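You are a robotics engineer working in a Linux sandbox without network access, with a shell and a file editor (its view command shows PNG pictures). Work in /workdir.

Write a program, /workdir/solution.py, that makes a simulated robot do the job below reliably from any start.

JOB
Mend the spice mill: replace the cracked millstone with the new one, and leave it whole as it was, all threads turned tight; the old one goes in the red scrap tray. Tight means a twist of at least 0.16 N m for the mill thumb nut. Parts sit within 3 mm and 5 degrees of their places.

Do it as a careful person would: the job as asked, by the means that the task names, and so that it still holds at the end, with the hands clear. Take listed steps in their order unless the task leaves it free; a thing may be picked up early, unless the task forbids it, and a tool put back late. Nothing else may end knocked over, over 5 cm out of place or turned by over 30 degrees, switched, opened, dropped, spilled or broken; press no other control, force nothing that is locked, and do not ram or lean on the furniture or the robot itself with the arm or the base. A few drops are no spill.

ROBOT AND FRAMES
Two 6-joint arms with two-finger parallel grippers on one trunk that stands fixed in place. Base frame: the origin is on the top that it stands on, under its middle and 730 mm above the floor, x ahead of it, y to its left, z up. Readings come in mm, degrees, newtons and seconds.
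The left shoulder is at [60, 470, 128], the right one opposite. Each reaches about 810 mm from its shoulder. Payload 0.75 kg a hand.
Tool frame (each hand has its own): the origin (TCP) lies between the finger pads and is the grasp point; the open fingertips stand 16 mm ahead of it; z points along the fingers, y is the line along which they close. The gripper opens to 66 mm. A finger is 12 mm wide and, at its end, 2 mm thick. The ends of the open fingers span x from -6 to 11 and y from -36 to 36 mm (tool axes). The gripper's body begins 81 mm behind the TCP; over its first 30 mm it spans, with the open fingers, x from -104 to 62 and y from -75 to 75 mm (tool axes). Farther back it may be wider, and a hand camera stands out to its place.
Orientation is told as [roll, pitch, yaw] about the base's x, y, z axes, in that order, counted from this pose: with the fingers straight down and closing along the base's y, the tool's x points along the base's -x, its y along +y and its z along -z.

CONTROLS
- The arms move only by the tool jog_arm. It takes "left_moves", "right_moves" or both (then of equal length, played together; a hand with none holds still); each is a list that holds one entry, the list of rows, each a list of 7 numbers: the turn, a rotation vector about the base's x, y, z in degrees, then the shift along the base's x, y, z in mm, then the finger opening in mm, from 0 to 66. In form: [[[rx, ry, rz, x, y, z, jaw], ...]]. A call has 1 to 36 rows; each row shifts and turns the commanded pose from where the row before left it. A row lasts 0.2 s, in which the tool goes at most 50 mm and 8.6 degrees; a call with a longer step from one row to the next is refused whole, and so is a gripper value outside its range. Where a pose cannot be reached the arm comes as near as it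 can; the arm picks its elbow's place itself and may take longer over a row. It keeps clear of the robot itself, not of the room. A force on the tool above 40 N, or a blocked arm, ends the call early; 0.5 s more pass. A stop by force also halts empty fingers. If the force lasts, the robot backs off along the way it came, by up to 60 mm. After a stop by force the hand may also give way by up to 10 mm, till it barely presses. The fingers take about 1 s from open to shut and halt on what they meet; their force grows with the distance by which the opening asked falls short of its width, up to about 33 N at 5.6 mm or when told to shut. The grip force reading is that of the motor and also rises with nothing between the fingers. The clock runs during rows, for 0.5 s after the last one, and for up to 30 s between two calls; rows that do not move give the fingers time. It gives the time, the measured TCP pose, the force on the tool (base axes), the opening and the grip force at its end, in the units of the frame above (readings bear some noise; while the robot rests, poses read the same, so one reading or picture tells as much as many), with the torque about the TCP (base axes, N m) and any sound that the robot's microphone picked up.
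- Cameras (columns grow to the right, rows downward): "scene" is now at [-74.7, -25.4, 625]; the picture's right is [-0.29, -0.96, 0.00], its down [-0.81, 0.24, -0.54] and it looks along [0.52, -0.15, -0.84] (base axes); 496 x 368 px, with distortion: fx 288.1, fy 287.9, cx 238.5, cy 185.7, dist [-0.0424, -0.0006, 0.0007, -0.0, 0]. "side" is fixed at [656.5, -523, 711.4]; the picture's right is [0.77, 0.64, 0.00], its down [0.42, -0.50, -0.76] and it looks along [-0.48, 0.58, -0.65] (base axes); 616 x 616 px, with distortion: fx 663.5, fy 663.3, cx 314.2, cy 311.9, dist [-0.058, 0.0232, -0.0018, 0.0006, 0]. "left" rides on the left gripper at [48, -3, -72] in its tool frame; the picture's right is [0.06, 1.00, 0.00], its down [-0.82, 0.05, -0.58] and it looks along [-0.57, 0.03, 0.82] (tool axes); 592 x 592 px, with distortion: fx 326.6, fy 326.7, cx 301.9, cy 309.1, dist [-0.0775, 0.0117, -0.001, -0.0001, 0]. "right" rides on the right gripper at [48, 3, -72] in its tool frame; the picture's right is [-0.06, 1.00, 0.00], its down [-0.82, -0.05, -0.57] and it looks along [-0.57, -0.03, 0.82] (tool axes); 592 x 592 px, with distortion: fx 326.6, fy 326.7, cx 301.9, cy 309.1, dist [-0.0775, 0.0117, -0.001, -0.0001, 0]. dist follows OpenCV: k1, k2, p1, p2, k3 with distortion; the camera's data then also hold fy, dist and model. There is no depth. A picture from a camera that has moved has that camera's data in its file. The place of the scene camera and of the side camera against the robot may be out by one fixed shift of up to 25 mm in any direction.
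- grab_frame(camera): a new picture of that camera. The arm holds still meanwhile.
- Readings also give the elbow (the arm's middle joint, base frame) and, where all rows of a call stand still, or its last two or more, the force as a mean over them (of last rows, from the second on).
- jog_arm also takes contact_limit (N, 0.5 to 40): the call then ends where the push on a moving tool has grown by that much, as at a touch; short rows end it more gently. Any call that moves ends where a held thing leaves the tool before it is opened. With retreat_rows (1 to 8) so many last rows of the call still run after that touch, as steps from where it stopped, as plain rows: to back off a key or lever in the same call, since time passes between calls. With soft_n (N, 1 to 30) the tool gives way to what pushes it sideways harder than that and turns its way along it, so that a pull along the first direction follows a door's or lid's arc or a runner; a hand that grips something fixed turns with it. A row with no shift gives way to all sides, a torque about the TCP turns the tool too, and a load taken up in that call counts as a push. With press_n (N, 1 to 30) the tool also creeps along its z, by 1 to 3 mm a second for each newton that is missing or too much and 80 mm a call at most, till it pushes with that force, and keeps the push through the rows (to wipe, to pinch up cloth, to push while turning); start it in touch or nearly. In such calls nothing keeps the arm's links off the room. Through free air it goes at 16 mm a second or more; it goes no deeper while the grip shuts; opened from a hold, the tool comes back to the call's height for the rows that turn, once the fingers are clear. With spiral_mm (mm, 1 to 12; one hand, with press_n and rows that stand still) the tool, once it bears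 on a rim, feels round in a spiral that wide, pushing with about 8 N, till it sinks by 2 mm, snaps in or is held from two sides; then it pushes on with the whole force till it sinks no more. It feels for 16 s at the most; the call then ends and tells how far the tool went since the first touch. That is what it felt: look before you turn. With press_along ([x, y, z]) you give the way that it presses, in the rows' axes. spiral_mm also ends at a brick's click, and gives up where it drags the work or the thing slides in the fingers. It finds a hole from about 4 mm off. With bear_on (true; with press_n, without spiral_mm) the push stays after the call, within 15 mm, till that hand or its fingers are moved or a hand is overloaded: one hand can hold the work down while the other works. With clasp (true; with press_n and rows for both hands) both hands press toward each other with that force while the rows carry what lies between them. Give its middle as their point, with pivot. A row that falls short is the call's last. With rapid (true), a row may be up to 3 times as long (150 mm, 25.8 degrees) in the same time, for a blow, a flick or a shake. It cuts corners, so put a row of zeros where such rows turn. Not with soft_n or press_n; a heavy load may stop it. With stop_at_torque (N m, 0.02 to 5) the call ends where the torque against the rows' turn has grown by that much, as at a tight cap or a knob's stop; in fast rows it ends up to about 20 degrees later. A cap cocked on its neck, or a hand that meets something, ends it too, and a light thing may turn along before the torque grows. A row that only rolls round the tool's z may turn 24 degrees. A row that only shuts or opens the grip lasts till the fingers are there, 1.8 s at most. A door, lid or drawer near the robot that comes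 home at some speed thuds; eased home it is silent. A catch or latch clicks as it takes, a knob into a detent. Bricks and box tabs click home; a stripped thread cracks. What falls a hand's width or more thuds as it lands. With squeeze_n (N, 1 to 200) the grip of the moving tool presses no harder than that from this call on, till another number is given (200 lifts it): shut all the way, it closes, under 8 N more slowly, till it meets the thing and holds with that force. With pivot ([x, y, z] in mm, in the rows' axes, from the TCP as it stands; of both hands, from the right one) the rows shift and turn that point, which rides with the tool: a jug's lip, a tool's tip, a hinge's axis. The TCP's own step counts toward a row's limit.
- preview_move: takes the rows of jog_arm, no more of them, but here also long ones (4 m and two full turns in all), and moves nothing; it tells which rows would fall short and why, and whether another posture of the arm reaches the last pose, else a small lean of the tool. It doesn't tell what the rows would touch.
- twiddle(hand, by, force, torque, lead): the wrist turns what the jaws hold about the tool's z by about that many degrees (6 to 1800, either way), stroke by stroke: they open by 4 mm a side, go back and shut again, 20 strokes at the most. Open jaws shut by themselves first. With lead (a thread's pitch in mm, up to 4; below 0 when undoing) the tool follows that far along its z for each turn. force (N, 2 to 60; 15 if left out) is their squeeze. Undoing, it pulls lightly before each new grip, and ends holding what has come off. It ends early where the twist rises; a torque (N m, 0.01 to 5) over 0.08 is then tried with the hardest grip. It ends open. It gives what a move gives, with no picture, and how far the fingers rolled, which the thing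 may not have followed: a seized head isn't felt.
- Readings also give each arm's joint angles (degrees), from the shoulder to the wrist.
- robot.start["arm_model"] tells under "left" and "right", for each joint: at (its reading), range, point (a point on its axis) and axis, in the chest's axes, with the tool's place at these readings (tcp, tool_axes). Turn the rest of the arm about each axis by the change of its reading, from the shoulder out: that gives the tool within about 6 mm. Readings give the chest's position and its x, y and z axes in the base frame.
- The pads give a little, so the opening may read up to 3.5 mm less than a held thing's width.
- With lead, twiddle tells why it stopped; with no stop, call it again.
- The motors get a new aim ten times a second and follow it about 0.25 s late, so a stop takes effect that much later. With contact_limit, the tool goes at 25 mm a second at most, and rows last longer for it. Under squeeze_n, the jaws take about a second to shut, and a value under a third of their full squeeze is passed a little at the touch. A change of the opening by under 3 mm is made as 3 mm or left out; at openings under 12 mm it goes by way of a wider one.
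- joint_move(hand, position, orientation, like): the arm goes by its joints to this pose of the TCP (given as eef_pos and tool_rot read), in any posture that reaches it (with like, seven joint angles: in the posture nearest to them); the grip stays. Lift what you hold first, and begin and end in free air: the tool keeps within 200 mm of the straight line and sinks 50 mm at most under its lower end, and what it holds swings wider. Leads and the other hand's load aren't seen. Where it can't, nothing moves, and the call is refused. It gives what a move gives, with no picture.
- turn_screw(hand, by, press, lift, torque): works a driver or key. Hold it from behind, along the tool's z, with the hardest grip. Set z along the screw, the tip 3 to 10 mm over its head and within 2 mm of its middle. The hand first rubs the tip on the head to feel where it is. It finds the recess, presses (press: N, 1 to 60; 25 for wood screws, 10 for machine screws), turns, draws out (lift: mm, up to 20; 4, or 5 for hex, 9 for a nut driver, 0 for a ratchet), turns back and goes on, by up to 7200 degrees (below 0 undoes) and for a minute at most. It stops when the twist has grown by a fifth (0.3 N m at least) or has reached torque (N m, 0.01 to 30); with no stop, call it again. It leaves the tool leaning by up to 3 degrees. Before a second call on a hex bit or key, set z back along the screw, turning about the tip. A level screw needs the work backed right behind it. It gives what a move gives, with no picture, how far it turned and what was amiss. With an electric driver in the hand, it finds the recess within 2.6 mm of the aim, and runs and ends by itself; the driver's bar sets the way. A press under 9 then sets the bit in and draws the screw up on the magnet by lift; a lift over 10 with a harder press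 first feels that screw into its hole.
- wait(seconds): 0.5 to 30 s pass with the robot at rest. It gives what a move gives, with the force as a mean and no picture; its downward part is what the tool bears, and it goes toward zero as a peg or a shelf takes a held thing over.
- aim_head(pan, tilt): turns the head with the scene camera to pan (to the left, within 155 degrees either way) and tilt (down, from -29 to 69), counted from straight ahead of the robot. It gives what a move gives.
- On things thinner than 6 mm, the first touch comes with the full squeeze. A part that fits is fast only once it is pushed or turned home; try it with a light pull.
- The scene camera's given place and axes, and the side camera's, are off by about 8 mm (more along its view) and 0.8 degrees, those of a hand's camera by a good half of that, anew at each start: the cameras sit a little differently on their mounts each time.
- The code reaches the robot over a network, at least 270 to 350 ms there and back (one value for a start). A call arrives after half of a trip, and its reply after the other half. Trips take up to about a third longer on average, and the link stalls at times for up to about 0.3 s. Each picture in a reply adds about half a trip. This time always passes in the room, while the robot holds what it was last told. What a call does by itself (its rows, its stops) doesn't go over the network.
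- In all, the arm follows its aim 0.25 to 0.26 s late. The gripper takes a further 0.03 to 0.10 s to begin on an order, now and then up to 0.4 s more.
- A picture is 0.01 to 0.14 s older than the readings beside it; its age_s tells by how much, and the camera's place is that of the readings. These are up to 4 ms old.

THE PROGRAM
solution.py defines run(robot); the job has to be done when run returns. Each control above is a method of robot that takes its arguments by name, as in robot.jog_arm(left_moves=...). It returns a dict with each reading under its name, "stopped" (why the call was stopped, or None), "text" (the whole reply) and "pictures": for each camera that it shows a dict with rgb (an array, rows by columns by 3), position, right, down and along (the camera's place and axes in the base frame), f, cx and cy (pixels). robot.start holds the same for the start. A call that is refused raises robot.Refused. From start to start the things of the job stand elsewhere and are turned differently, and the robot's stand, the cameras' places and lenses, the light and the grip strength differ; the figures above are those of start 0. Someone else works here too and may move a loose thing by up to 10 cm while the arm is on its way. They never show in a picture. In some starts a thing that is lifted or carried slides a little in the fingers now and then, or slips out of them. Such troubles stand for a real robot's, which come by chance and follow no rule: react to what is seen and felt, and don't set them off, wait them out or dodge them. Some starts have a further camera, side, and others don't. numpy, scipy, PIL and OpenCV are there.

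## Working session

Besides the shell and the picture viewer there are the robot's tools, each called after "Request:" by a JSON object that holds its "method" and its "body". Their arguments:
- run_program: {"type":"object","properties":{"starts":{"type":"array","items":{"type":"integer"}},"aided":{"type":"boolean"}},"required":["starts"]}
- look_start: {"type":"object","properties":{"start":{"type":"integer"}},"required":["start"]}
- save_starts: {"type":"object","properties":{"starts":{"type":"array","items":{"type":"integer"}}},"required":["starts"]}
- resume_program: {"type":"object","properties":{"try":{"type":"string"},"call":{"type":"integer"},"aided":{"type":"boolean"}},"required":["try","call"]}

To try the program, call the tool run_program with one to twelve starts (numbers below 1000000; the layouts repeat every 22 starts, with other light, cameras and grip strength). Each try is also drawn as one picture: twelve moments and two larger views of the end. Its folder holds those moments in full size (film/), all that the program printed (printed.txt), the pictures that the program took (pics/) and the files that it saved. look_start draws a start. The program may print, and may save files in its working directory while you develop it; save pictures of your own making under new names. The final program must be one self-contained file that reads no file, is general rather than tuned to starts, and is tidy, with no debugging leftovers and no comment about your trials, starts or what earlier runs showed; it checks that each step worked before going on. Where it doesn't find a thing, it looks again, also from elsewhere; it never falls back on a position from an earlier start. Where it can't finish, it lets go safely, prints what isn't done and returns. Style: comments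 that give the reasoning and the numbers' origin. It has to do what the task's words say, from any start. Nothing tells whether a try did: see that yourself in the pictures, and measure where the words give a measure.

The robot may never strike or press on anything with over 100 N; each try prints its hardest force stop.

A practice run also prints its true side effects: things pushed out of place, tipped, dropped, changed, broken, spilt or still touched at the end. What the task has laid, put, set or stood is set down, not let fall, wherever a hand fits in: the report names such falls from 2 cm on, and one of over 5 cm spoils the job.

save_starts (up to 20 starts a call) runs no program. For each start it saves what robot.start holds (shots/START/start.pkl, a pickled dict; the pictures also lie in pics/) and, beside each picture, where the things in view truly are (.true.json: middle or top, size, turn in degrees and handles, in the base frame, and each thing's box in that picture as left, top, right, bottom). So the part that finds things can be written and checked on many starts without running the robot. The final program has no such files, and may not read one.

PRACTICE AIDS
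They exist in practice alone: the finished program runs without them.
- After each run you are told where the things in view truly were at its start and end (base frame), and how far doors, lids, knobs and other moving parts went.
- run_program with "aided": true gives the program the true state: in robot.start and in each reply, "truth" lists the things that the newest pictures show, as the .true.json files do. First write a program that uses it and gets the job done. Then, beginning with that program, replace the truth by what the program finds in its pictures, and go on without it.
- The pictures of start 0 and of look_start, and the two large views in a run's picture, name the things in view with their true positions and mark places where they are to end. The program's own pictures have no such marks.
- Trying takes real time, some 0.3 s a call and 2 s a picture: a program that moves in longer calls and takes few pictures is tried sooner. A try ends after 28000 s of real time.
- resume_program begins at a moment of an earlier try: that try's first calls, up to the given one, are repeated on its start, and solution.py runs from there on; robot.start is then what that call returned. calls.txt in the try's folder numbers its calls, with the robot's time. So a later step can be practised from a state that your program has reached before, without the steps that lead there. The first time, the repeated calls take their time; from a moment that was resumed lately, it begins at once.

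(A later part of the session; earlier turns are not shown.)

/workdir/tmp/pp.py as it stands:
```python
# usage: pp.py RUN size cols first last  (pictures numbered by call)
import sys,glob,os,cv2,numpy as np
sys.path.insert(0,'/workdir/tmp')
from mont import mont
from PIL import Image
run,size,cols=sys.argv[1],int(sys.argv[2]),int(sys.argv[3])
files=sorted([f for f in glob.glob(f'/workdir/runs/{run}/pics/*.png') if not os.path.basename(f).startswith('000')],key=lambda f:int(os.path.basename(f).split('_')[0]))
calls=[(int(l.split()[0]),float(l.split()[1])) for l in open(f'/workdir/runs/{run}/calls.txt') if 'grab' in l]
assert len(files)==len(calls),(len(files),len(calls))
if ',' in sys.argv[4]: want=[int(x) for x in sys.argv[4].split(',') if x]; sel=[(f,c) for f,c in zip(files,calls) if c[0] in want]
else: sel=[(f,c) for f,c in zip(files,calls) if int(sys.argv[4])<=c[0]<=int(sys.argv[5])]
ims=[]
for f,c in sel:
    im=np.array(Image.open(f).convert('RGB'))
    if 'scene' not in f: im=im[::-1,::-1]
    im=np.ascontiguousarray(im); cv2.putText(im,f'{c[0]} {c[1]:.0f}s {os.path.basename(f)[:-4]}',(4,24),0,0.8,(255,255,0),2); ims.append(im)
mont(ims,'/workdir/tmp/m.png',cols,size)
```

View /workdir/tmp/m.png

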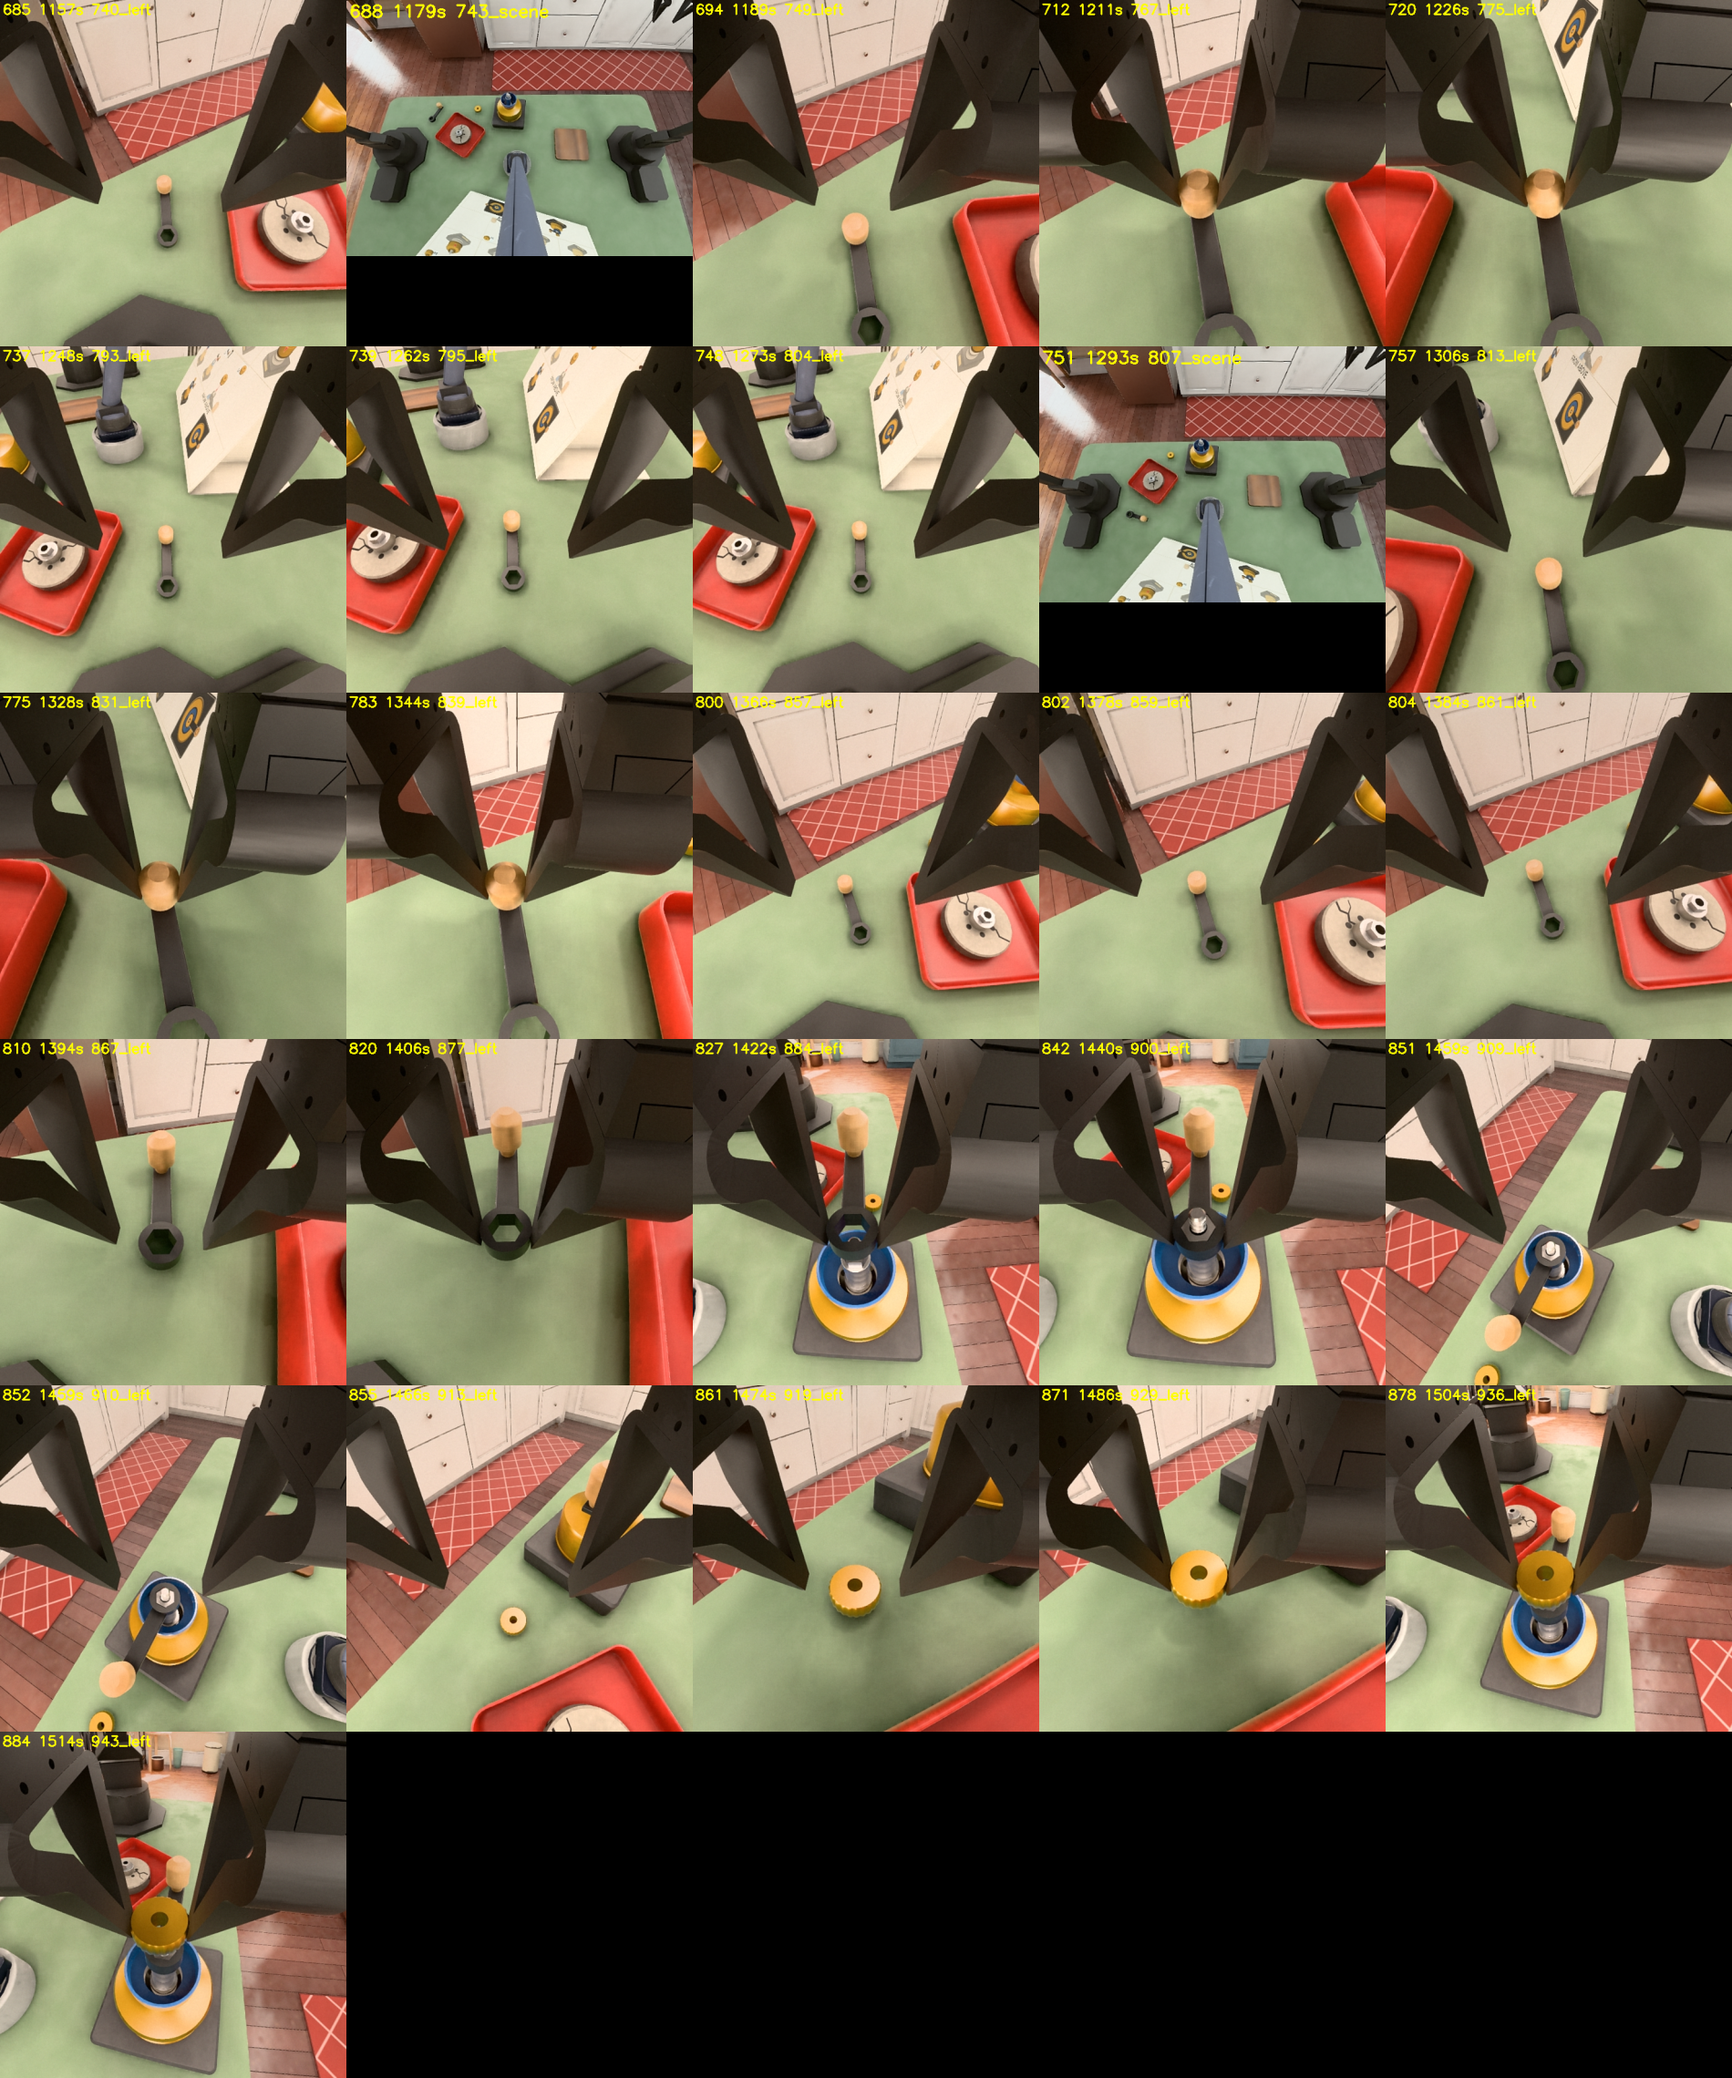

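```bash
cd /workdir; python3 tmp/pp.py 029_start65 430 4 884 1049
```

```text
(no output)
```

View /workdir/tmp/m.png

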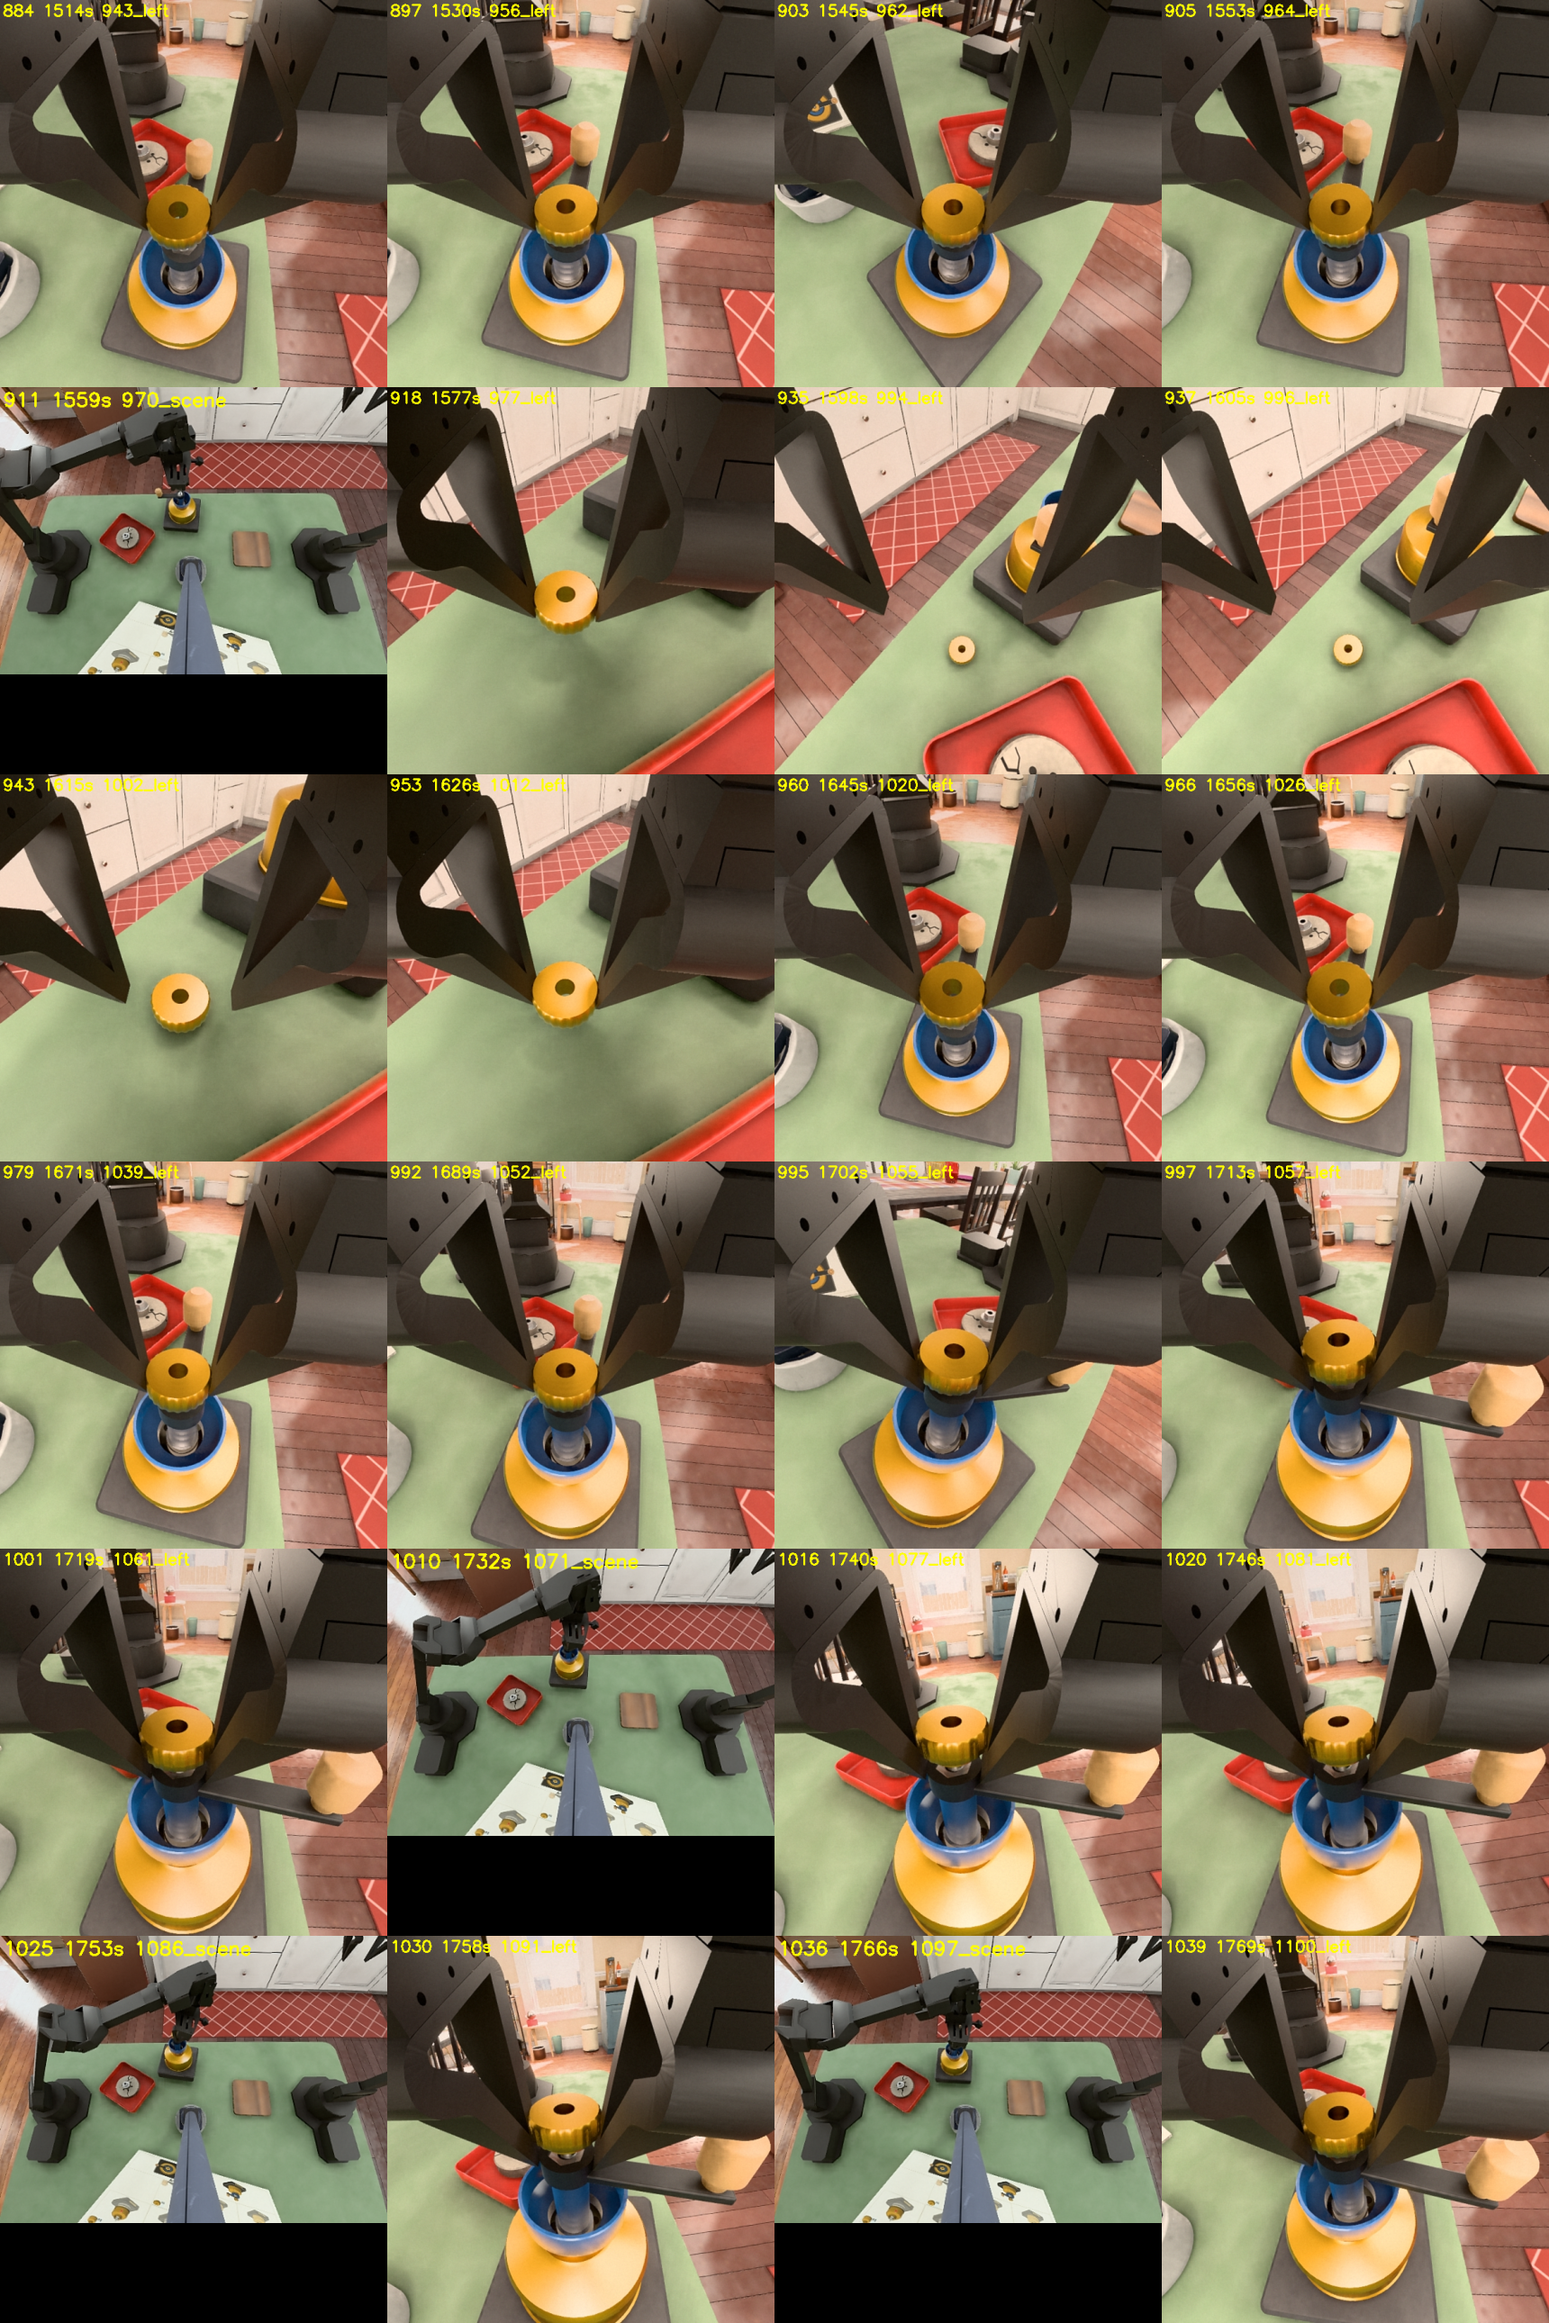

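```bash
cd /workdir; P=runs/029_start65/pics; python3 tmp/mont.py $P/943_left.png $P/956_left.png $P/962_left.png $P/964_left.png $P/1026_left.png $P/1039_left.png $P/1052_left.png $P/1055_left.png $P/1057_left.png -c 3 -s 520 -r --crop 220 150 420 350
```

```text
(no output)
```

View /workdir/tmp/m.png

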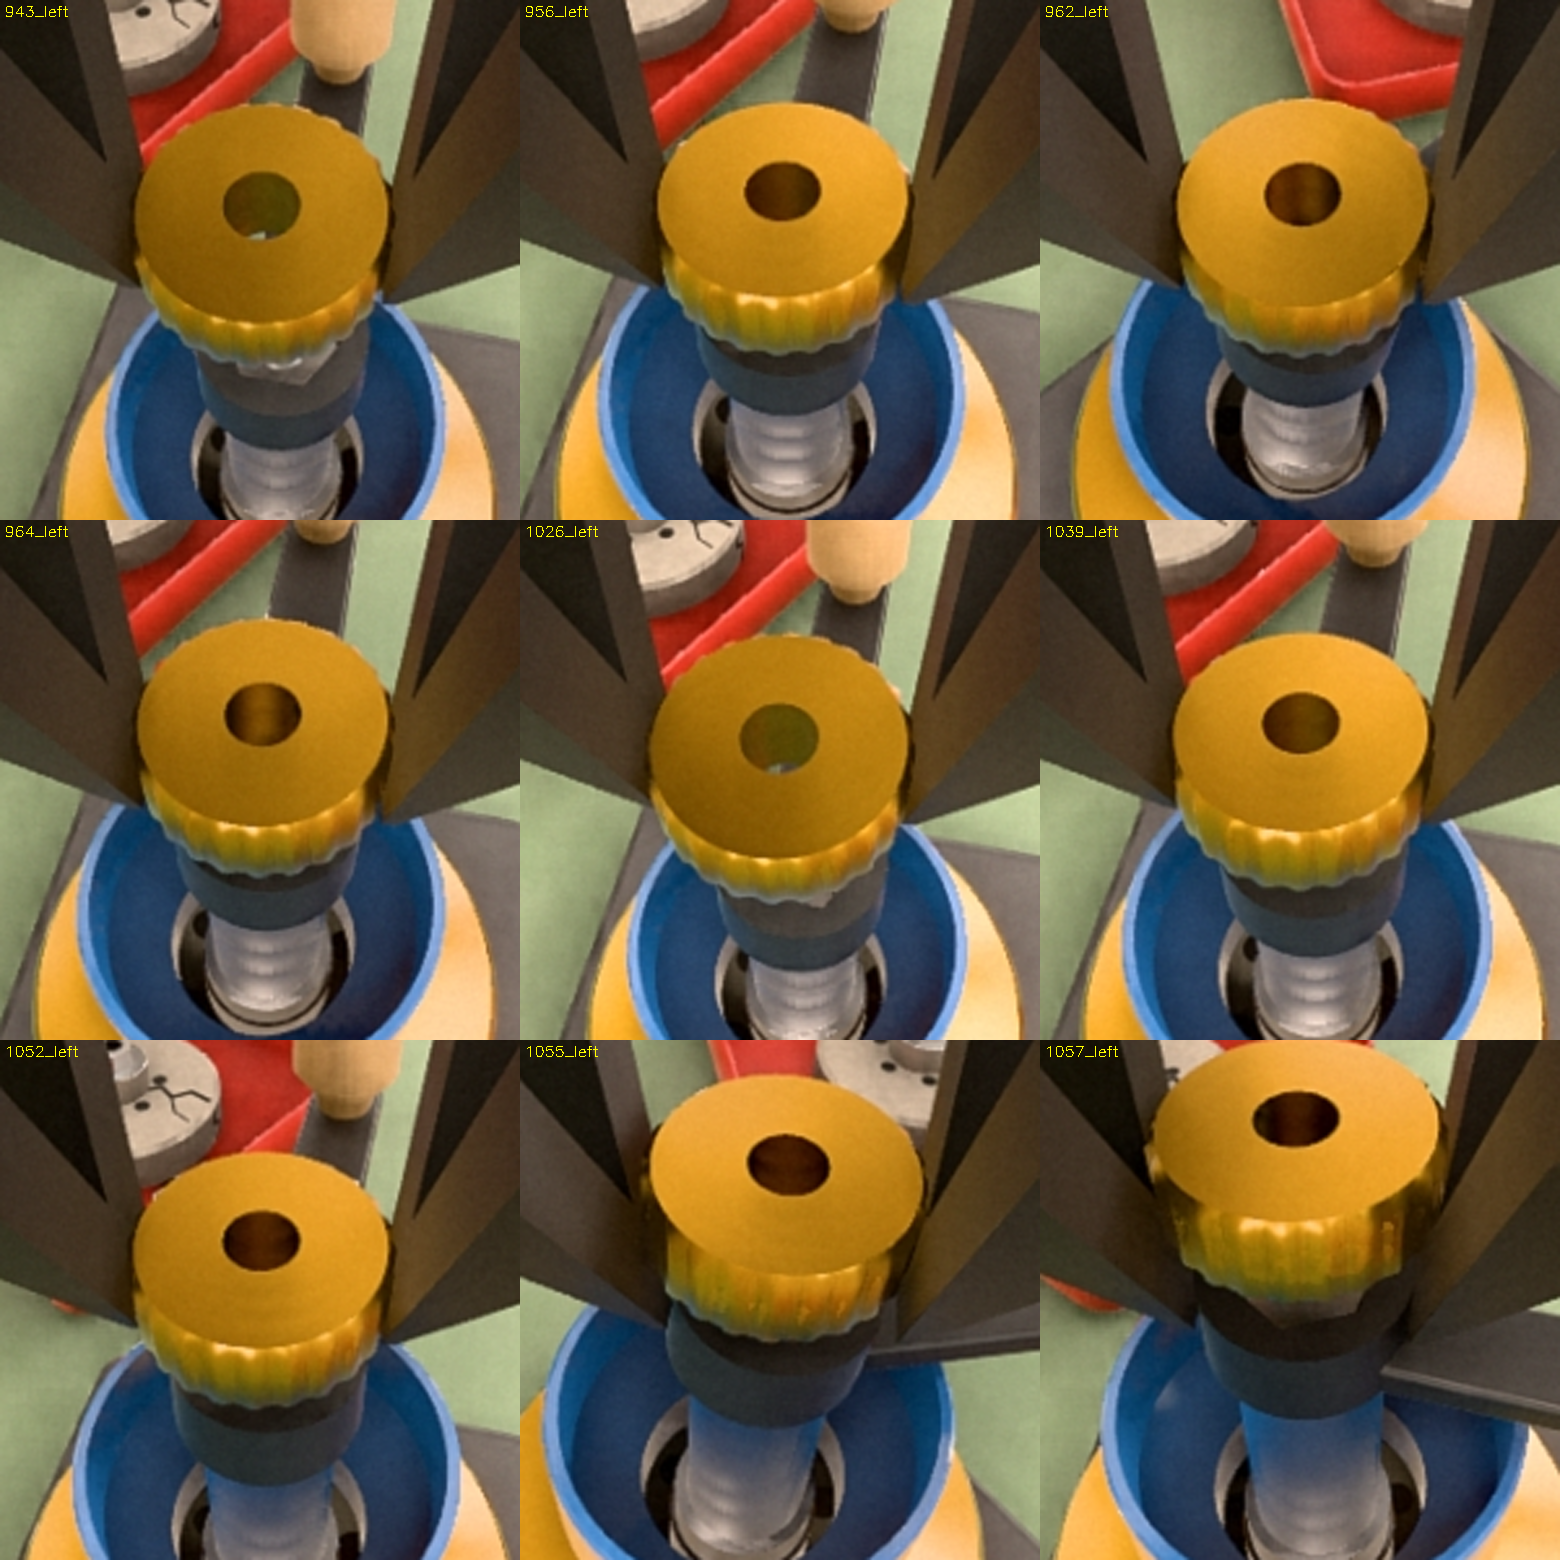

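```bash
cd /workdir; cat src/c_parts.py | head -150; sed -n 236,258p src/g_job.py; cat tmp/v.sh
```

```text
# --------------------------------------------------------------------------
# The parts.  Sizes come from fitting these models to hand camera pictures
# taken from all round.  Each origin is the middle of the part's underside.
# --------------------------------------------------------------------------

def hexagon(z0, z1, across_flats=15.1):
    return Prism(polygon(6, across_flats), z0, z1, (z0, z1), spacing=1.5)


def cylinder(radius, top):
    return Lathe([(0, 0, ''), (radius, 0, ''), (radius, top, ''), (0, top, '')])


# A square plinth with the fixed bed stone and the spindle.
BASE = Shape([Prism(polygon(4, 132), 0, 30.2, (0, 30.2), trim=10, spacing=6),
              Prism(polygon(4, 126.3), 30, 33.6, (33.6,), trim=10, spacing=6),
              Lathe([(0, 33, ''), (45.2, 33.6, 'rw'), (45.2, 49.6, 'r'), (43.2, 52, 'r'), (3.95, 52, 'w'),
                     (3.95, 150, 'w'), (3.95, 162, ''), (3, 162.9, 'r'), (0, 162.9, '')])], 163)
STONE = Shape([Lathe([(4.4, 0, ''), (42, 0, 'rw'), (42, 18.1, 'r'), (40, 20.4, 'r'), (13, 20.4, 'rw'),
                      (13, 33, 'r'), (4.4, 33, '')]),
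               hexagon(33, 41.1),
               Marks([ring(4.4, 41.1)] + [ring(3.1, 20.4, 17.1 * heading(60 * k)) for k in range(6)])], 41)
SLEEVE = Shape([Lathe([(4.5, 0, ''), (12.4, 0, 'rw'), (12.4, 8.8, 'r'), (10.05, 9.5, 'w'), (10.05, 54.4, 'r'),
                       (4.5, 54.4, '')]),
                hexagon(54.4, 65.7), Marks([ring(4.5, 65.7)])], 66)
HOOD = Shape([Lathe([(46.2, 0, 'r'), (49.8, 0, ''), (49.8, 2.1, 'r'), (47.9, 2.2, 'w'), (47.9, 41.3, 'r'),
                     (46.2, 44.9, 'rw'), (23, 54.5, 'rw'), (23, 67.5, 'r'), (20.9, 67.5, 'r'), (20.9, 53, 'r'),
                     (40, 36, '')])], 68)
HOPPER = Shape([Lathe([(16.3, 0, 'r'), (19, 0, 'rw'), (19, 10, ''), (23.1, 10, 'w'), (28.7, 17.8, 'rw'),
                       (28.7, 36.2, 'r'), (26.6, 36.2, 'r'), (26.6, 20.5, 'r'), (16.3, 11.4, 'r')])], 36)
# The crank's arm runs along its x, from the hub with the six-sided hole to the knob.
CRANK = Shape([Lathe([(9.3, 0, ''), (13.05, 0, 'rw'), (13.05, 12, 'r'), (9.3, 12, '')]),
               Marks(Prism(polygon(6, 15.6), 12, 12, (12,), trim=0.3, spacing=1.5).lines),
               Prism([(10, -6.9), (76, -6.9), (76, 6.9), (10, 6.9)], 0, 4, ()),
               Marks([line((14, y, 4), (58, y, 4)) for y in (-6.9, 6.9)]),
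               Lathe([(0, 4, ''), (6, 9, ''), (10, 17, 'w'), (10, 31.5, 'rw'), (5, 37, 'r'), (0, 37, '')], (66, 0))],
              12)
NUT = Shape([Lathe([(4.25, 0, ''), (10.8, 0, 'rw'), (10.8, 4.5, ''), (14.9, 4.5, 'rw'), (14.9, 13.5, ''),
                    (14.2, 14.8, 'r'), (4.25, 14.8, 'r')])], 15)
TRAY = Shape([Prism(polygon(4, 2) * [76, 66], 0, 12, (0,), trim=16, spacing=5),
              Prism(polygon(4, 2) * [79, 69], 12, 30, (30,), trim=16, spacing=5)], 30)

# Things that are only kept clear of: the tray's walls, the robot's post, which leans back,
# and the foot of an arm.  The last two are as large as preview_move takes them to be.
WALLS = Shape([Prism(polygon(4, 2) * size + sign * np.array(middle), 0, 30, ())
               for size, middle in (((79, 3), (0, 66)), ((3, 69), (76, 0))) for sign in (1, -1)], 30)
POST_AXIS = turn([0, -13.5, 0])
POST = Shape([cylinder(52, 90), (cylinder(22, 640), pose(rotation=POST_AXIS))], 640)
FOOT = Shape([cylinder(115, 85), cylinder(45, 200)], 200)

# The least and the greatest tints (see View.tints) that each shape shows, glints and shade
# included.  The polished sleeve also mirrors the table.
BRASS = (0.18, -4, -1.2), (0.7, 0.05, 1)
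TINTS = {STONE: ((0.03, 0.0, -0.6), (0.3, 0.4, 1)), SLEEVE: ((-0.15, -0.3, -1.3), (0.3, 0.4, 1.2)),
         HOOD: BRASS, NUT: BRASS, HOPPER: ((-4, 0.3, -2), (-0.05, 2, 1)), CRANK: ((0.04, -0.35, -2), (0.55, 0.35, 0.3))}

OPEN = 66.0   # the gripper's widest opening
SPINDLE_TOP = 163.0
TRAY_FLOOR = 4.0


class Part:
    """A loose part, how it is handled, and what is known about it.

    radius  half its greatest width
    seat    height of its underside on the mill
    hold    height on the part at which the pads take it
    width   its width there
    squeeze the grip in N: all there is for metal and stone, less for the thin hopper
    tight   heights of its underside at which it has to pass a close fit
    period  the turn after which it fits again (None for round parts)
    rests   the ways it can lie when it has fallen over: its tilt, and its turn about its own axis"""

    def __init__(self, name, shape, radius, seat, hold, width, squeeze, tight, period=None, rests=()):
        self.name, self.shape, self.radius, self.seat, self.hold = name, shape, radius, seat, hold
        self.width, self.squeeze, self.tight, self.period, self.rests = width, squeeze, tight, period, rests
        self.opening = min(OPEN, width + 20)
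        self.at = np.eye(4)             # where it was last seen off the mill
        self.on_mill = pose(seat * UP)  # its pose in the mill's frame
        self.hand = None                # the hand that has set it aside
        self.lost = False               # whether it has to be looked for, and perhaps stood up again
        self.awkward = False            # whether it lies where it cannot be taken in the usual way
        self.tried = []                 # poses of the tool in which picking it up has failed
            way = np.linspace(start, end, 20)
            berth = 150 + 100 * max(length(at[:2, 2]) for at in (hand.at, goal))   # a leaning hand needs more
            level = CLEAR if length((way - hand.mill[:3, 3])[:, :2]).min() < berth else LOW
            if self.underside(hand.at) < level - 8:
                hand.go(hand.arm.above(hand.at, level - self.underside(hand.at)), pace=20)
            hand.go(hand.arm.above(goal, max(0, level - self.underside(goal))))
        if abs(gap_between(hand.goal, goal)).max() > 0.1:
            hand.go(goal, pace=25)

    def approach(self, goal, point):
        """Come to rest in free air at this pose, slantwise from above, so that
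        all joints have taken up their slack and none has to come back."""
        hand = self.hand
        self.travel(hand.aside(raised(goal, 48), 14))
        hand.go(hand.aside(raised(goal, 16), 4), pace=12)
        for height, share, gain in ((8, 1.5, 0.9), (3, 0.4, 0.6), (0, 0, 0.5)):
            hand.step(hand.aside(raised(goal, height), share), point, gain)
        dbg(' approach', gap_between(goal, hand.at, point))

    def look_at(self, place, height, roll=0.0):
        """A picture with this place about in the middle of the part below the fingers;
        from higher up or farther back if something is in the gripper's way."""
        arm, options = self.hand.arm, []
# usage: v.sh run from to [drop-regex] [width]
awk -v a=$2 -v b=$3 '{n=substr($1,2)+0} n>=a && n<=b' runs/$1/out.txt | grep -Ev "fingers \[|${4:-XXXX}" | sed -E 's/np\.float64\(([^)]*)\)/\1/g; s/([0-9]\.[0-9][0-9])[0-9]+/\1/g; s/^\[([0-9]+) [0-9]+s\]/\1/; s/\.0,/,/g; s/ +/ /g; s/\[ /[/g; s/ \]/]/g; s/(^|[ [-])0\.([0-9])/\1.\2/g; s/-0\.([] ])/0\1/g; s/([0-9])\.([] ])/\1\2/g; s/mill thumb nut/nut/; s/part (mill|drive|new|cracked) /part /; s/load (mill|drive|new|cracked) /load /' | cut -c1-${5:-150}
```

```bash
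cd /workdir; ls runs | tr '\n' ' '; for r in runs/028_start*; do n=$(basename $r); echo "== $n"; awk '/PUT ON mill thumb nut/{f=1} f&&/held up|started|wiggle|TROUBLE/{print} /stroke/{f=0}' $r/out.txt | sed -E 's/np\.float64\(([^)]*)\)/\1/g; s/([0-9]\.[0-9][0-9])[0-9]+/\1/g; s/ +/ /g' | cut -c1-170; done
```

```text
002_start1 003_start10 004_start10 005_start1 005_start10 005_start4 005_start9 006_start1 006_start10 006_start4 007_start10 007_start4 008_start10 009_start10 010_start10 011_start10 011_start4 012_start10 013_start10 014_start10 015_start10 017_start1 017_start10 017_start4 017_start9 018_start0 018_start1 018_start10 018_start2 018_start4 018_start9 019_start0 019_start1 019_start2 019_start3 019_start5 019_start6 019_start8 019_start9 020_start10 020_start11 020_start12 020_start13 020_start14 020_start15 020_start16 020_start17 020_start18 020_start19 020_start4 020_start7 021_start0 021_start1 021_start11 021_start12 021_start13 021_start14 021_start15 021_start2 021_start3 021_start5 021_start7 021_start9 022_start22 022_start23 022_start24 022_start25 022_start26 022_start27 022_start28 022_start29 022_start30 022_start31 022_start32 022_start33 023_start13 024_start0 024_start1 024_start2 024_start4 025_start10 025_start11 025_start13 025_start15 025_start16 025_start17 025_start18 025_start19 025_start3 025_start4 025_start5 025_start8 026_start0 027_start34 027_start35 027_start36 027_start37 027_start38 027_start39 027_start40 027_start41 027_start42 027_start43 027_start44 027_start45 028_start46 028_start47 028_start48 028_start49 028_start50 028_start51 028_start52 028_start53 028_start54 028_start55 028_start56 028_start57 029_start58 029_start59 029_start60 029_start61 029_start62 029_start63 029_start64 029_start65 029_start66 029_start67 029_start68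 029_start69 == 028_start46
[750 1291s] held up at [ -0.1 -0.1 160.3] [0.6 0.5] to seat [ -0.1 -0.1 160.3 -0.6 0.5 -0.1] 
[753 1303s] started -0.06 [0 2 5] [ -0.2 -0. 158.7] 1.13 
== 028_start47
[760 1266s] held up at [ -0.3 -0.5 160.1] [ 0.1 -0.9] to seat [ -0.4 -0.4 160.1 0.8 -0.3 0.1] 
[763 1280s] started -0.05 [ 0 -3 5] [ -0.3 -0.6 158.8] 1.17 
== 028_start48
[787 1292s] held up at [ -1. -0.7 160.4] [-6.5 0.4] to seat [ 0.2 -1.2 160.4 5.7 -3.2 -0.1] 
[790 1305s] started 0.01 [ 0 -4 -3] [ -4.2 4.2 164.2] 3.92 
[791 1312s] TROUBLE stopped in row 20 (right hand): the held thing left the tool; the commanded pose is now the measured one 
[845 1409s] held up at [ -0.5 -0.5 159.4] [-1.5 0.8] to seat [ 0.2 -0.7 159.4 1. -1.4 -0.1] 
[848 1421s] started -0.03 [1 3 9] [ -0.6 -0.6 157.9] 1.93 
== 028_start49
[740 1221s] held up at [ 0.5 0.7 159.9] [-0.1 -0.8] to seat [ 0.4 0.8 159.9 0.8 -0. 0. ] 
[743 1234s] started -0.05 [ 0 -4 0] [ 0.4 0.3 158.5] 1.6 
== 028_start50
[752 1243s] held up at [ -1.8 -0.8 160. ] [-1.9 0.3] to seat [ -0.2 -2. 160. 1.5 -1.2 0.1] 
[755 1256s] started -0.03 [1 1 7] [ -1.9 -1. 158.8] 1.36 
== 028_start51
[738 1196s] held up at [ 0.6 0.4 159.8] [-0.8 -1. ] to seat [ 0.5 0.5 159.8 1.2 -0.6 -0.1] 
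[741 1209s] started -0.04 [ 0 -1 7] [ 0.4 0.4 158.7] 0.96 
== 028_start52
[917 1559s] held up at [ -0.7 -0.2 159.8] [1.7 0. ] to seat [ 0.2 -0.7 159.8 -1.7 0. -0.1] 
[920 1572s] started -0.03 [ 1 -8 -3] [ -0.4 -0.1 158.3] 2.23 
== 028_start53
[874 1472s] held up at [ -0.2 -0.3 160.1] [-0.6 -1.8] to seat [ -0.2 -0.3 160.1 1.8 -0.3 -0.1] 
[877 1486s] started -0.03 [0 0 3] [ -0.2 -0.4 158.7] 1.48 
== 028_start54
[799 1350s] held up at [ 0.8 -0.2 160.1] [-0.7 0. ] to seat [ 0.2 0.8 160.1 0.7 -0. -0.1] 
[802 1362s] started -0.01 [1 1 6] [ 0.5 -0.1 158.9] 1.54 
== 028_start55
[746 1244s] held up at [ 1.5 -1.1 160.3] [-1.2 -1.7] to seat [ 1.7 -0.7 160.3 1.9 -0.8 -0.4] 
[749 1257s] started -0.04 [ 0 -2 6] [ 1.7 -1.2 159.2] 2.08 
== 028_start56
[758 1216s] held up at [ 0.4 -1. 160.9] [-0.5 -1.8] to seat [ 0.5 -1. 160.9 1.8 -0.3 -0.5] 
[761 1229s] started -0.05 [3 3 0] [ 1.2 -1.7 159.4] 1.67 
== 028_start57
[813 1350s] held up at [ -0.1 0.3 160.4] [-2. -0.4] to seat [ -0.2 0.2 160.4 1.5 -1.4 0. ] 
[816 1362s] started -0.01 [2 4 1] [ -0.3 1.4 162.9] 4.22 
[817 1370s] TROUBLE the nut has not taken the thread 
[865 1446s] TROUBLE stopped in row 9 (right hand): the held thing left the tool; the commanded pose is now the measured one 
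[893 1500s] TROUBLE the fingers have met something 
[929 1575s] TROUBLE stopped in row 6 (right hand): the held thing left the tool; the commanded pose is now the measured one 
[958 1634s] TROUBLE the fingers have met something 
[1051 1826s] TROUBLE stopped in row 14 (right hand): the held thing left the tool; the commanded pose is now the measured one 
[1101 1913s] held up at [ -0.2 0.5 160.1] [-1.6 0. ] to seat [ -0.5 0.3 160.1 1. -1.3 0.1] 
[1104 1926s] started -0.02 [1 1 1] [ -0.1 0.5 158.6] 2.14 
```

```bash
cd /workdir; grep -n "def \|^class " src/d_view.py src/a_geom.py src/b_shape.py; sed -n 1,60p src/d_view.py; cat tmp/harness.py
```

```text
src/d_view.py:5:class Fit:
src/d_view.py:9:    def __init__(self, at, support=0.0, count=0, score=0.0, spread=None):
src/d_view.py:13:class View:
src/d_view.py:17:    def __init__(self, picture):
src/d_view.py:31:    def tints(self):
src/d_view.py:41:    def project(self, points):
src/d_view.py:51:    def holds(self, pixels, margin=0):
src/d_view.py:54:    def in_sight(self, points, blinds):
src/d_view.py:68:    def outline(self, shape, at, blinds=()):
src/d_view.py:76:    def across(self, points, tangents, at):
src/d_view.py:82:    def steps_across(self, pixels, normals, reach):
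src/d_view.py:99:    def ridge_maps(self, slack):
src/d_view.py:112:    def sweep(self, shape, guess, shifts, blinds=(), slack=2, keep=4):
src/d_view.py:133:    def refine(self, shape, start, prior, doubt, blinds=(), reaches=(7, 4, 2.5)):
src/d_view.py:166:    def starts(self, shape, guesses, within, blinds, tries):
src/d_view.py:178:    def find(self, shape, prior, doubt, within, yaws=(0,), blinds=(), tries=3):
src/d_view.py:183:    def settle(self, shape, fit, prior, doubt, pivot, blinds=()):
src/a_geom.py:26:class Trouble(Exception):
src/a_geom.py:30:class OutOfReach(Trouble):
src/a_geom.py:34:def turn(vector):
src/a_geom.py:39:def turn_vector(matrix):
src/a_geom.py:43:def pose(place=(0, 0, 0), rotation=None):
src/a_geom.py:51:def upright(place, yaw=0.0):
src/a_geom.py:55:def raised(matrix, height):
src/a_geom.py:60:def flat(matrix):
src/a_geom.py:65:def inverse(matrix):
src/a_geom.py:70:def carry(matrix, points):
src/a_geom.py:74:def nudged(matrix, change, pivot):
src/a_geom.py:80:def squared(matrix):
src/a_geom.py:86:def bearing(vector):
src/a_geom.py:90:def heading(angle):
src/a_geom.py:94:def yaw_of(matrix):
src/a_geom.py:98:def tilt_of(matrix):
src/a_geom.py:102:def wrap(angle, period=360.0):
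src/a_geom.py:106:def length(vectors):
src/b_shape.py:8:def line(start, end, spacing=2.5):
src/b_shape.py:17:def ring(radius, z, centre=(0, 0)):
src/b_shape.py:25:class Lathe:
src/b_shape.py:29:    def __init__(self, profile, centre=(0.0, 0.0)):
src/b_shape.py:38:    def solid(self, points):
src/b_shape.py:44:    def gaps(self, points):
src/b_shape.py:48:    def edges(self, eye):
src/b_shape.py:63:class Prism:
src/b_shape.py:67:    def __init__(self, corners, z0, z1, levels, trim=0.0, spacing=2.5):
src/b_shape.py:78:    def solid(self, points):
src/b_shape.py:83:    def gaps(self, points):
src/b_shape.py:86:    def edges(self, eye):
src/b_shape.py:90:class Marks:
src/b_shape.py:93:    def __init__(self, lines):
src/b_shape.py:96:    def solid(self, points):
src/b_shape.py:99:    def gaps(self, points):
src/b_shape.py:102:    def edges(self, eye):
src/b_shape.py:106:def polygon(sides, across_flats):
src/b_shape.py:112:class Shape:
src/b_shape.py:115:    def __init__(self, bodies, height):
src/b_shape.py:119:    def solid(self, points):
src/b_shape.py:122:    def gaps(self, points):
src/b_shape.py:126:    def edges(self, eye):
src/b_shape.py:131:    def stuff(self):
src/b_shape.py:137:    def foot(self, at):
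src/b_shape.py:142:    def laid(self, place, tilt, towards, spin=0):
src/b_shape.py:148:class Fingers:
src/b_shape.py:155:    def __init__(self, opening):
src/b_shape.py:158:    def solid(self, points):
src/b_shape.py:164:    def edges(self, eye):
src/b_shape.py:171:    def hull(self):
# --------------------------------------------------------------------------
# Pictures, and fitting a shape's edges to them.
# --------------------------------------------------------------------------

class Fit:
    """A pose found in a picture.  'support' is the share of the edge points that
    should be in sight and do lie on an edge, 'spread' the covariance of the pose."""

    def __init__(self, at, support=0.0, count=0, score=0.0, spread=None):
        self.at, self.support, self.count, self.score, self.spread = at, support, count, score, spread


class View:
    """One picture with its camera.  'at' is the camera's pose (x right, y down,
    z ahead) and 'blinds' lists the (shape, pose) pairs that may hide things."""

    def __init__(self, picture):
        self.rgb = np.ascontiguousarray(picture['rgb'][..., :3])
        self.size = np.array(self.rgb.shape[1::-1])
        self.focal = np.array([picture['f'], picture.get('fy', picture['f'])], float)
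        self.middle = np.array([picture['cx'], picture['cy']], float)
        self.lens = np.array(picture.get('dist', np.zeros(5)), float)
        self.at = pose(picture['position'],
                       squared(np.column_stack([picture[axis] for axis in ('right', 'down', 'along')])))
        self.blinds = []
        # The square root gives edges in the shade a weight like that of lit ones.
        self.tone = cv2.GaussianBlur(16 * np.sqrt(self.rgb.astype(np.float32) + 4), (0, 0), 0.7)
        self.ridges = {}

    def tints(self):
        """Logarithms of red over green, of blue over green and of green, counted
        from those of the green table top; so light and colour cast drop out."""
        light = np.log(cv2.GaussianBlur(self.rgb.astype(np.float32), (0, 0), 1) + 6)
        tints = np.dstack([light[..., 0] - light[..., 1], light[..., 2] - light[..., 1], light[..., 1]])
        lit = tints[::3, ::3][light[::3, ::3, 1] > np.log(45)]
        green = -lit[:, 0] - 0.25 * np.maximum(lit[:, 1], -0.4)
        table = np.median(lit[green >= np.percentile(green, 80)], 0)
        return tints - np.median(lit[abs(lit - table)[:, :2].max(1) < 0.1], 0)

    def project(self, points):
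        local = (np.asarray(points, float) - self.at[:3, 3]) @ self.at[:3, :3]
        depth = np.maximum(local[..., 2], 1.0)
        x, y = local[..., 0] / depth, local[..., 1] / depth
        r2 = np.minimum(x * x + y * y, 3.0)
        k1, k2, p1, p2, k3 = self.lens
        gain = 1 + r2 * (k1 + r2 * (k2 + r2 * k3))
        return np.stack([x * gain + 2 * p1 * x * y + p2 * (r2 + 2 * x * x),
                         y * gain + 2 * p2 * x * y + p1 * (r2 + 2 * y * y)], -1) * self.focal + self.middle

    def holds(self, pixels, margin=0):
        return ((pixels >= margin) & (pixels <= self.size - 1 - margin)).all(-1)

    def in_sight(self, points, blinds):
        """Which points lie in the picture with no solid between them and the lens."""
        seen = self.holds(self.project(points), 5)
        towards = self.at[:3, 3] - points
        far = length(towards)
        # Fine steps near the point, where its own part hides it; coarser ones beyond.
        steps = np.cumsum(np.linspace(0.6, 3.4, 130))


# ---- dev harness ----
import pickle, time, traceback
np.set_printoptions(suppress=True,precision=1,linewidth=250)
class Overtime(BaseException): pass
class Log:
    def __init__(s,robot):
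        s.r=robot; s.start=robot.start; s.last=robot.start; s.log=[('start',{},robot.start)]; s.Refused=robot.Refused; s.out=open('out.txt','w'); s.n=0; s.truth={t['name']:t for t in robot.start.get('truth',[])}; s.t0=time.time(); s.wall=0
    def __getattr__(s,n):
        f=getattr(s.r,n)
        def g(**k):
            if s.last['clock']>SIM_CAP or time.time()-s.t0>WALL_CAP: raise Overtime()
            t=time.time(); o=f(**k); s.n+=1; s.wall+=time.time()-t
            s.log.append((n,k,{**o,'wall':time.time()-t,'pictures':{c:{**p,'rgb':cv2.imencode('.png',p['rgb'])[1]} for c,p in o.get('pictures',{}).items()}}))
            if 'left_eef_pos' in o: s.last=o
            if 'truth' in o: s.truth.update({t['name']:t for t in o['truth']})
            if o.get('stopped'): dbg('STOPPED',o['stopped'])
            if 'heard' in o.get('text',''): dbg('SOUND',[l for l in o['text'].split('\n') if 'heard' in l])
            return o
        return g
    def save(s): dbg('WALL',time.time()-s.t0,'in calls',s.wall,'cpu',time.process_time()); pickle.dump(s.log,open('log.pkl','wb')); s.out.flush()
LOG=None; SIM_CAP=3000; WALL_CAP=12300
def dbg(*a):
    print(f'[{LOG.n} {LOG.last["clock"]:.0f}s]',*[round(float(x),2) if isinstance(x,(float,np.floating)) else x for x in a],file=LOG.out,flush=True)
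def fz(h): return np.array(h.reply[h.side+'_wrist_force']).round().astype(int)
def tru(name):
    t=LOG.truth.get(name)
    return '' if not t else 'T'+str([*[int(x) for x in t.get('centre',t.get('top'))],int(t['yaw']),t.get('tilt')]).replace(' ','')
main=run
def run(robot):
    global LOG
    LOG=Log(robot)
    try: main(LOG)
    except (Exception,Overtime): print(traceback.format_exc()[-700:]); dbg(traceback.format_exc()[-1200:])
    finally: LOG.save()
```

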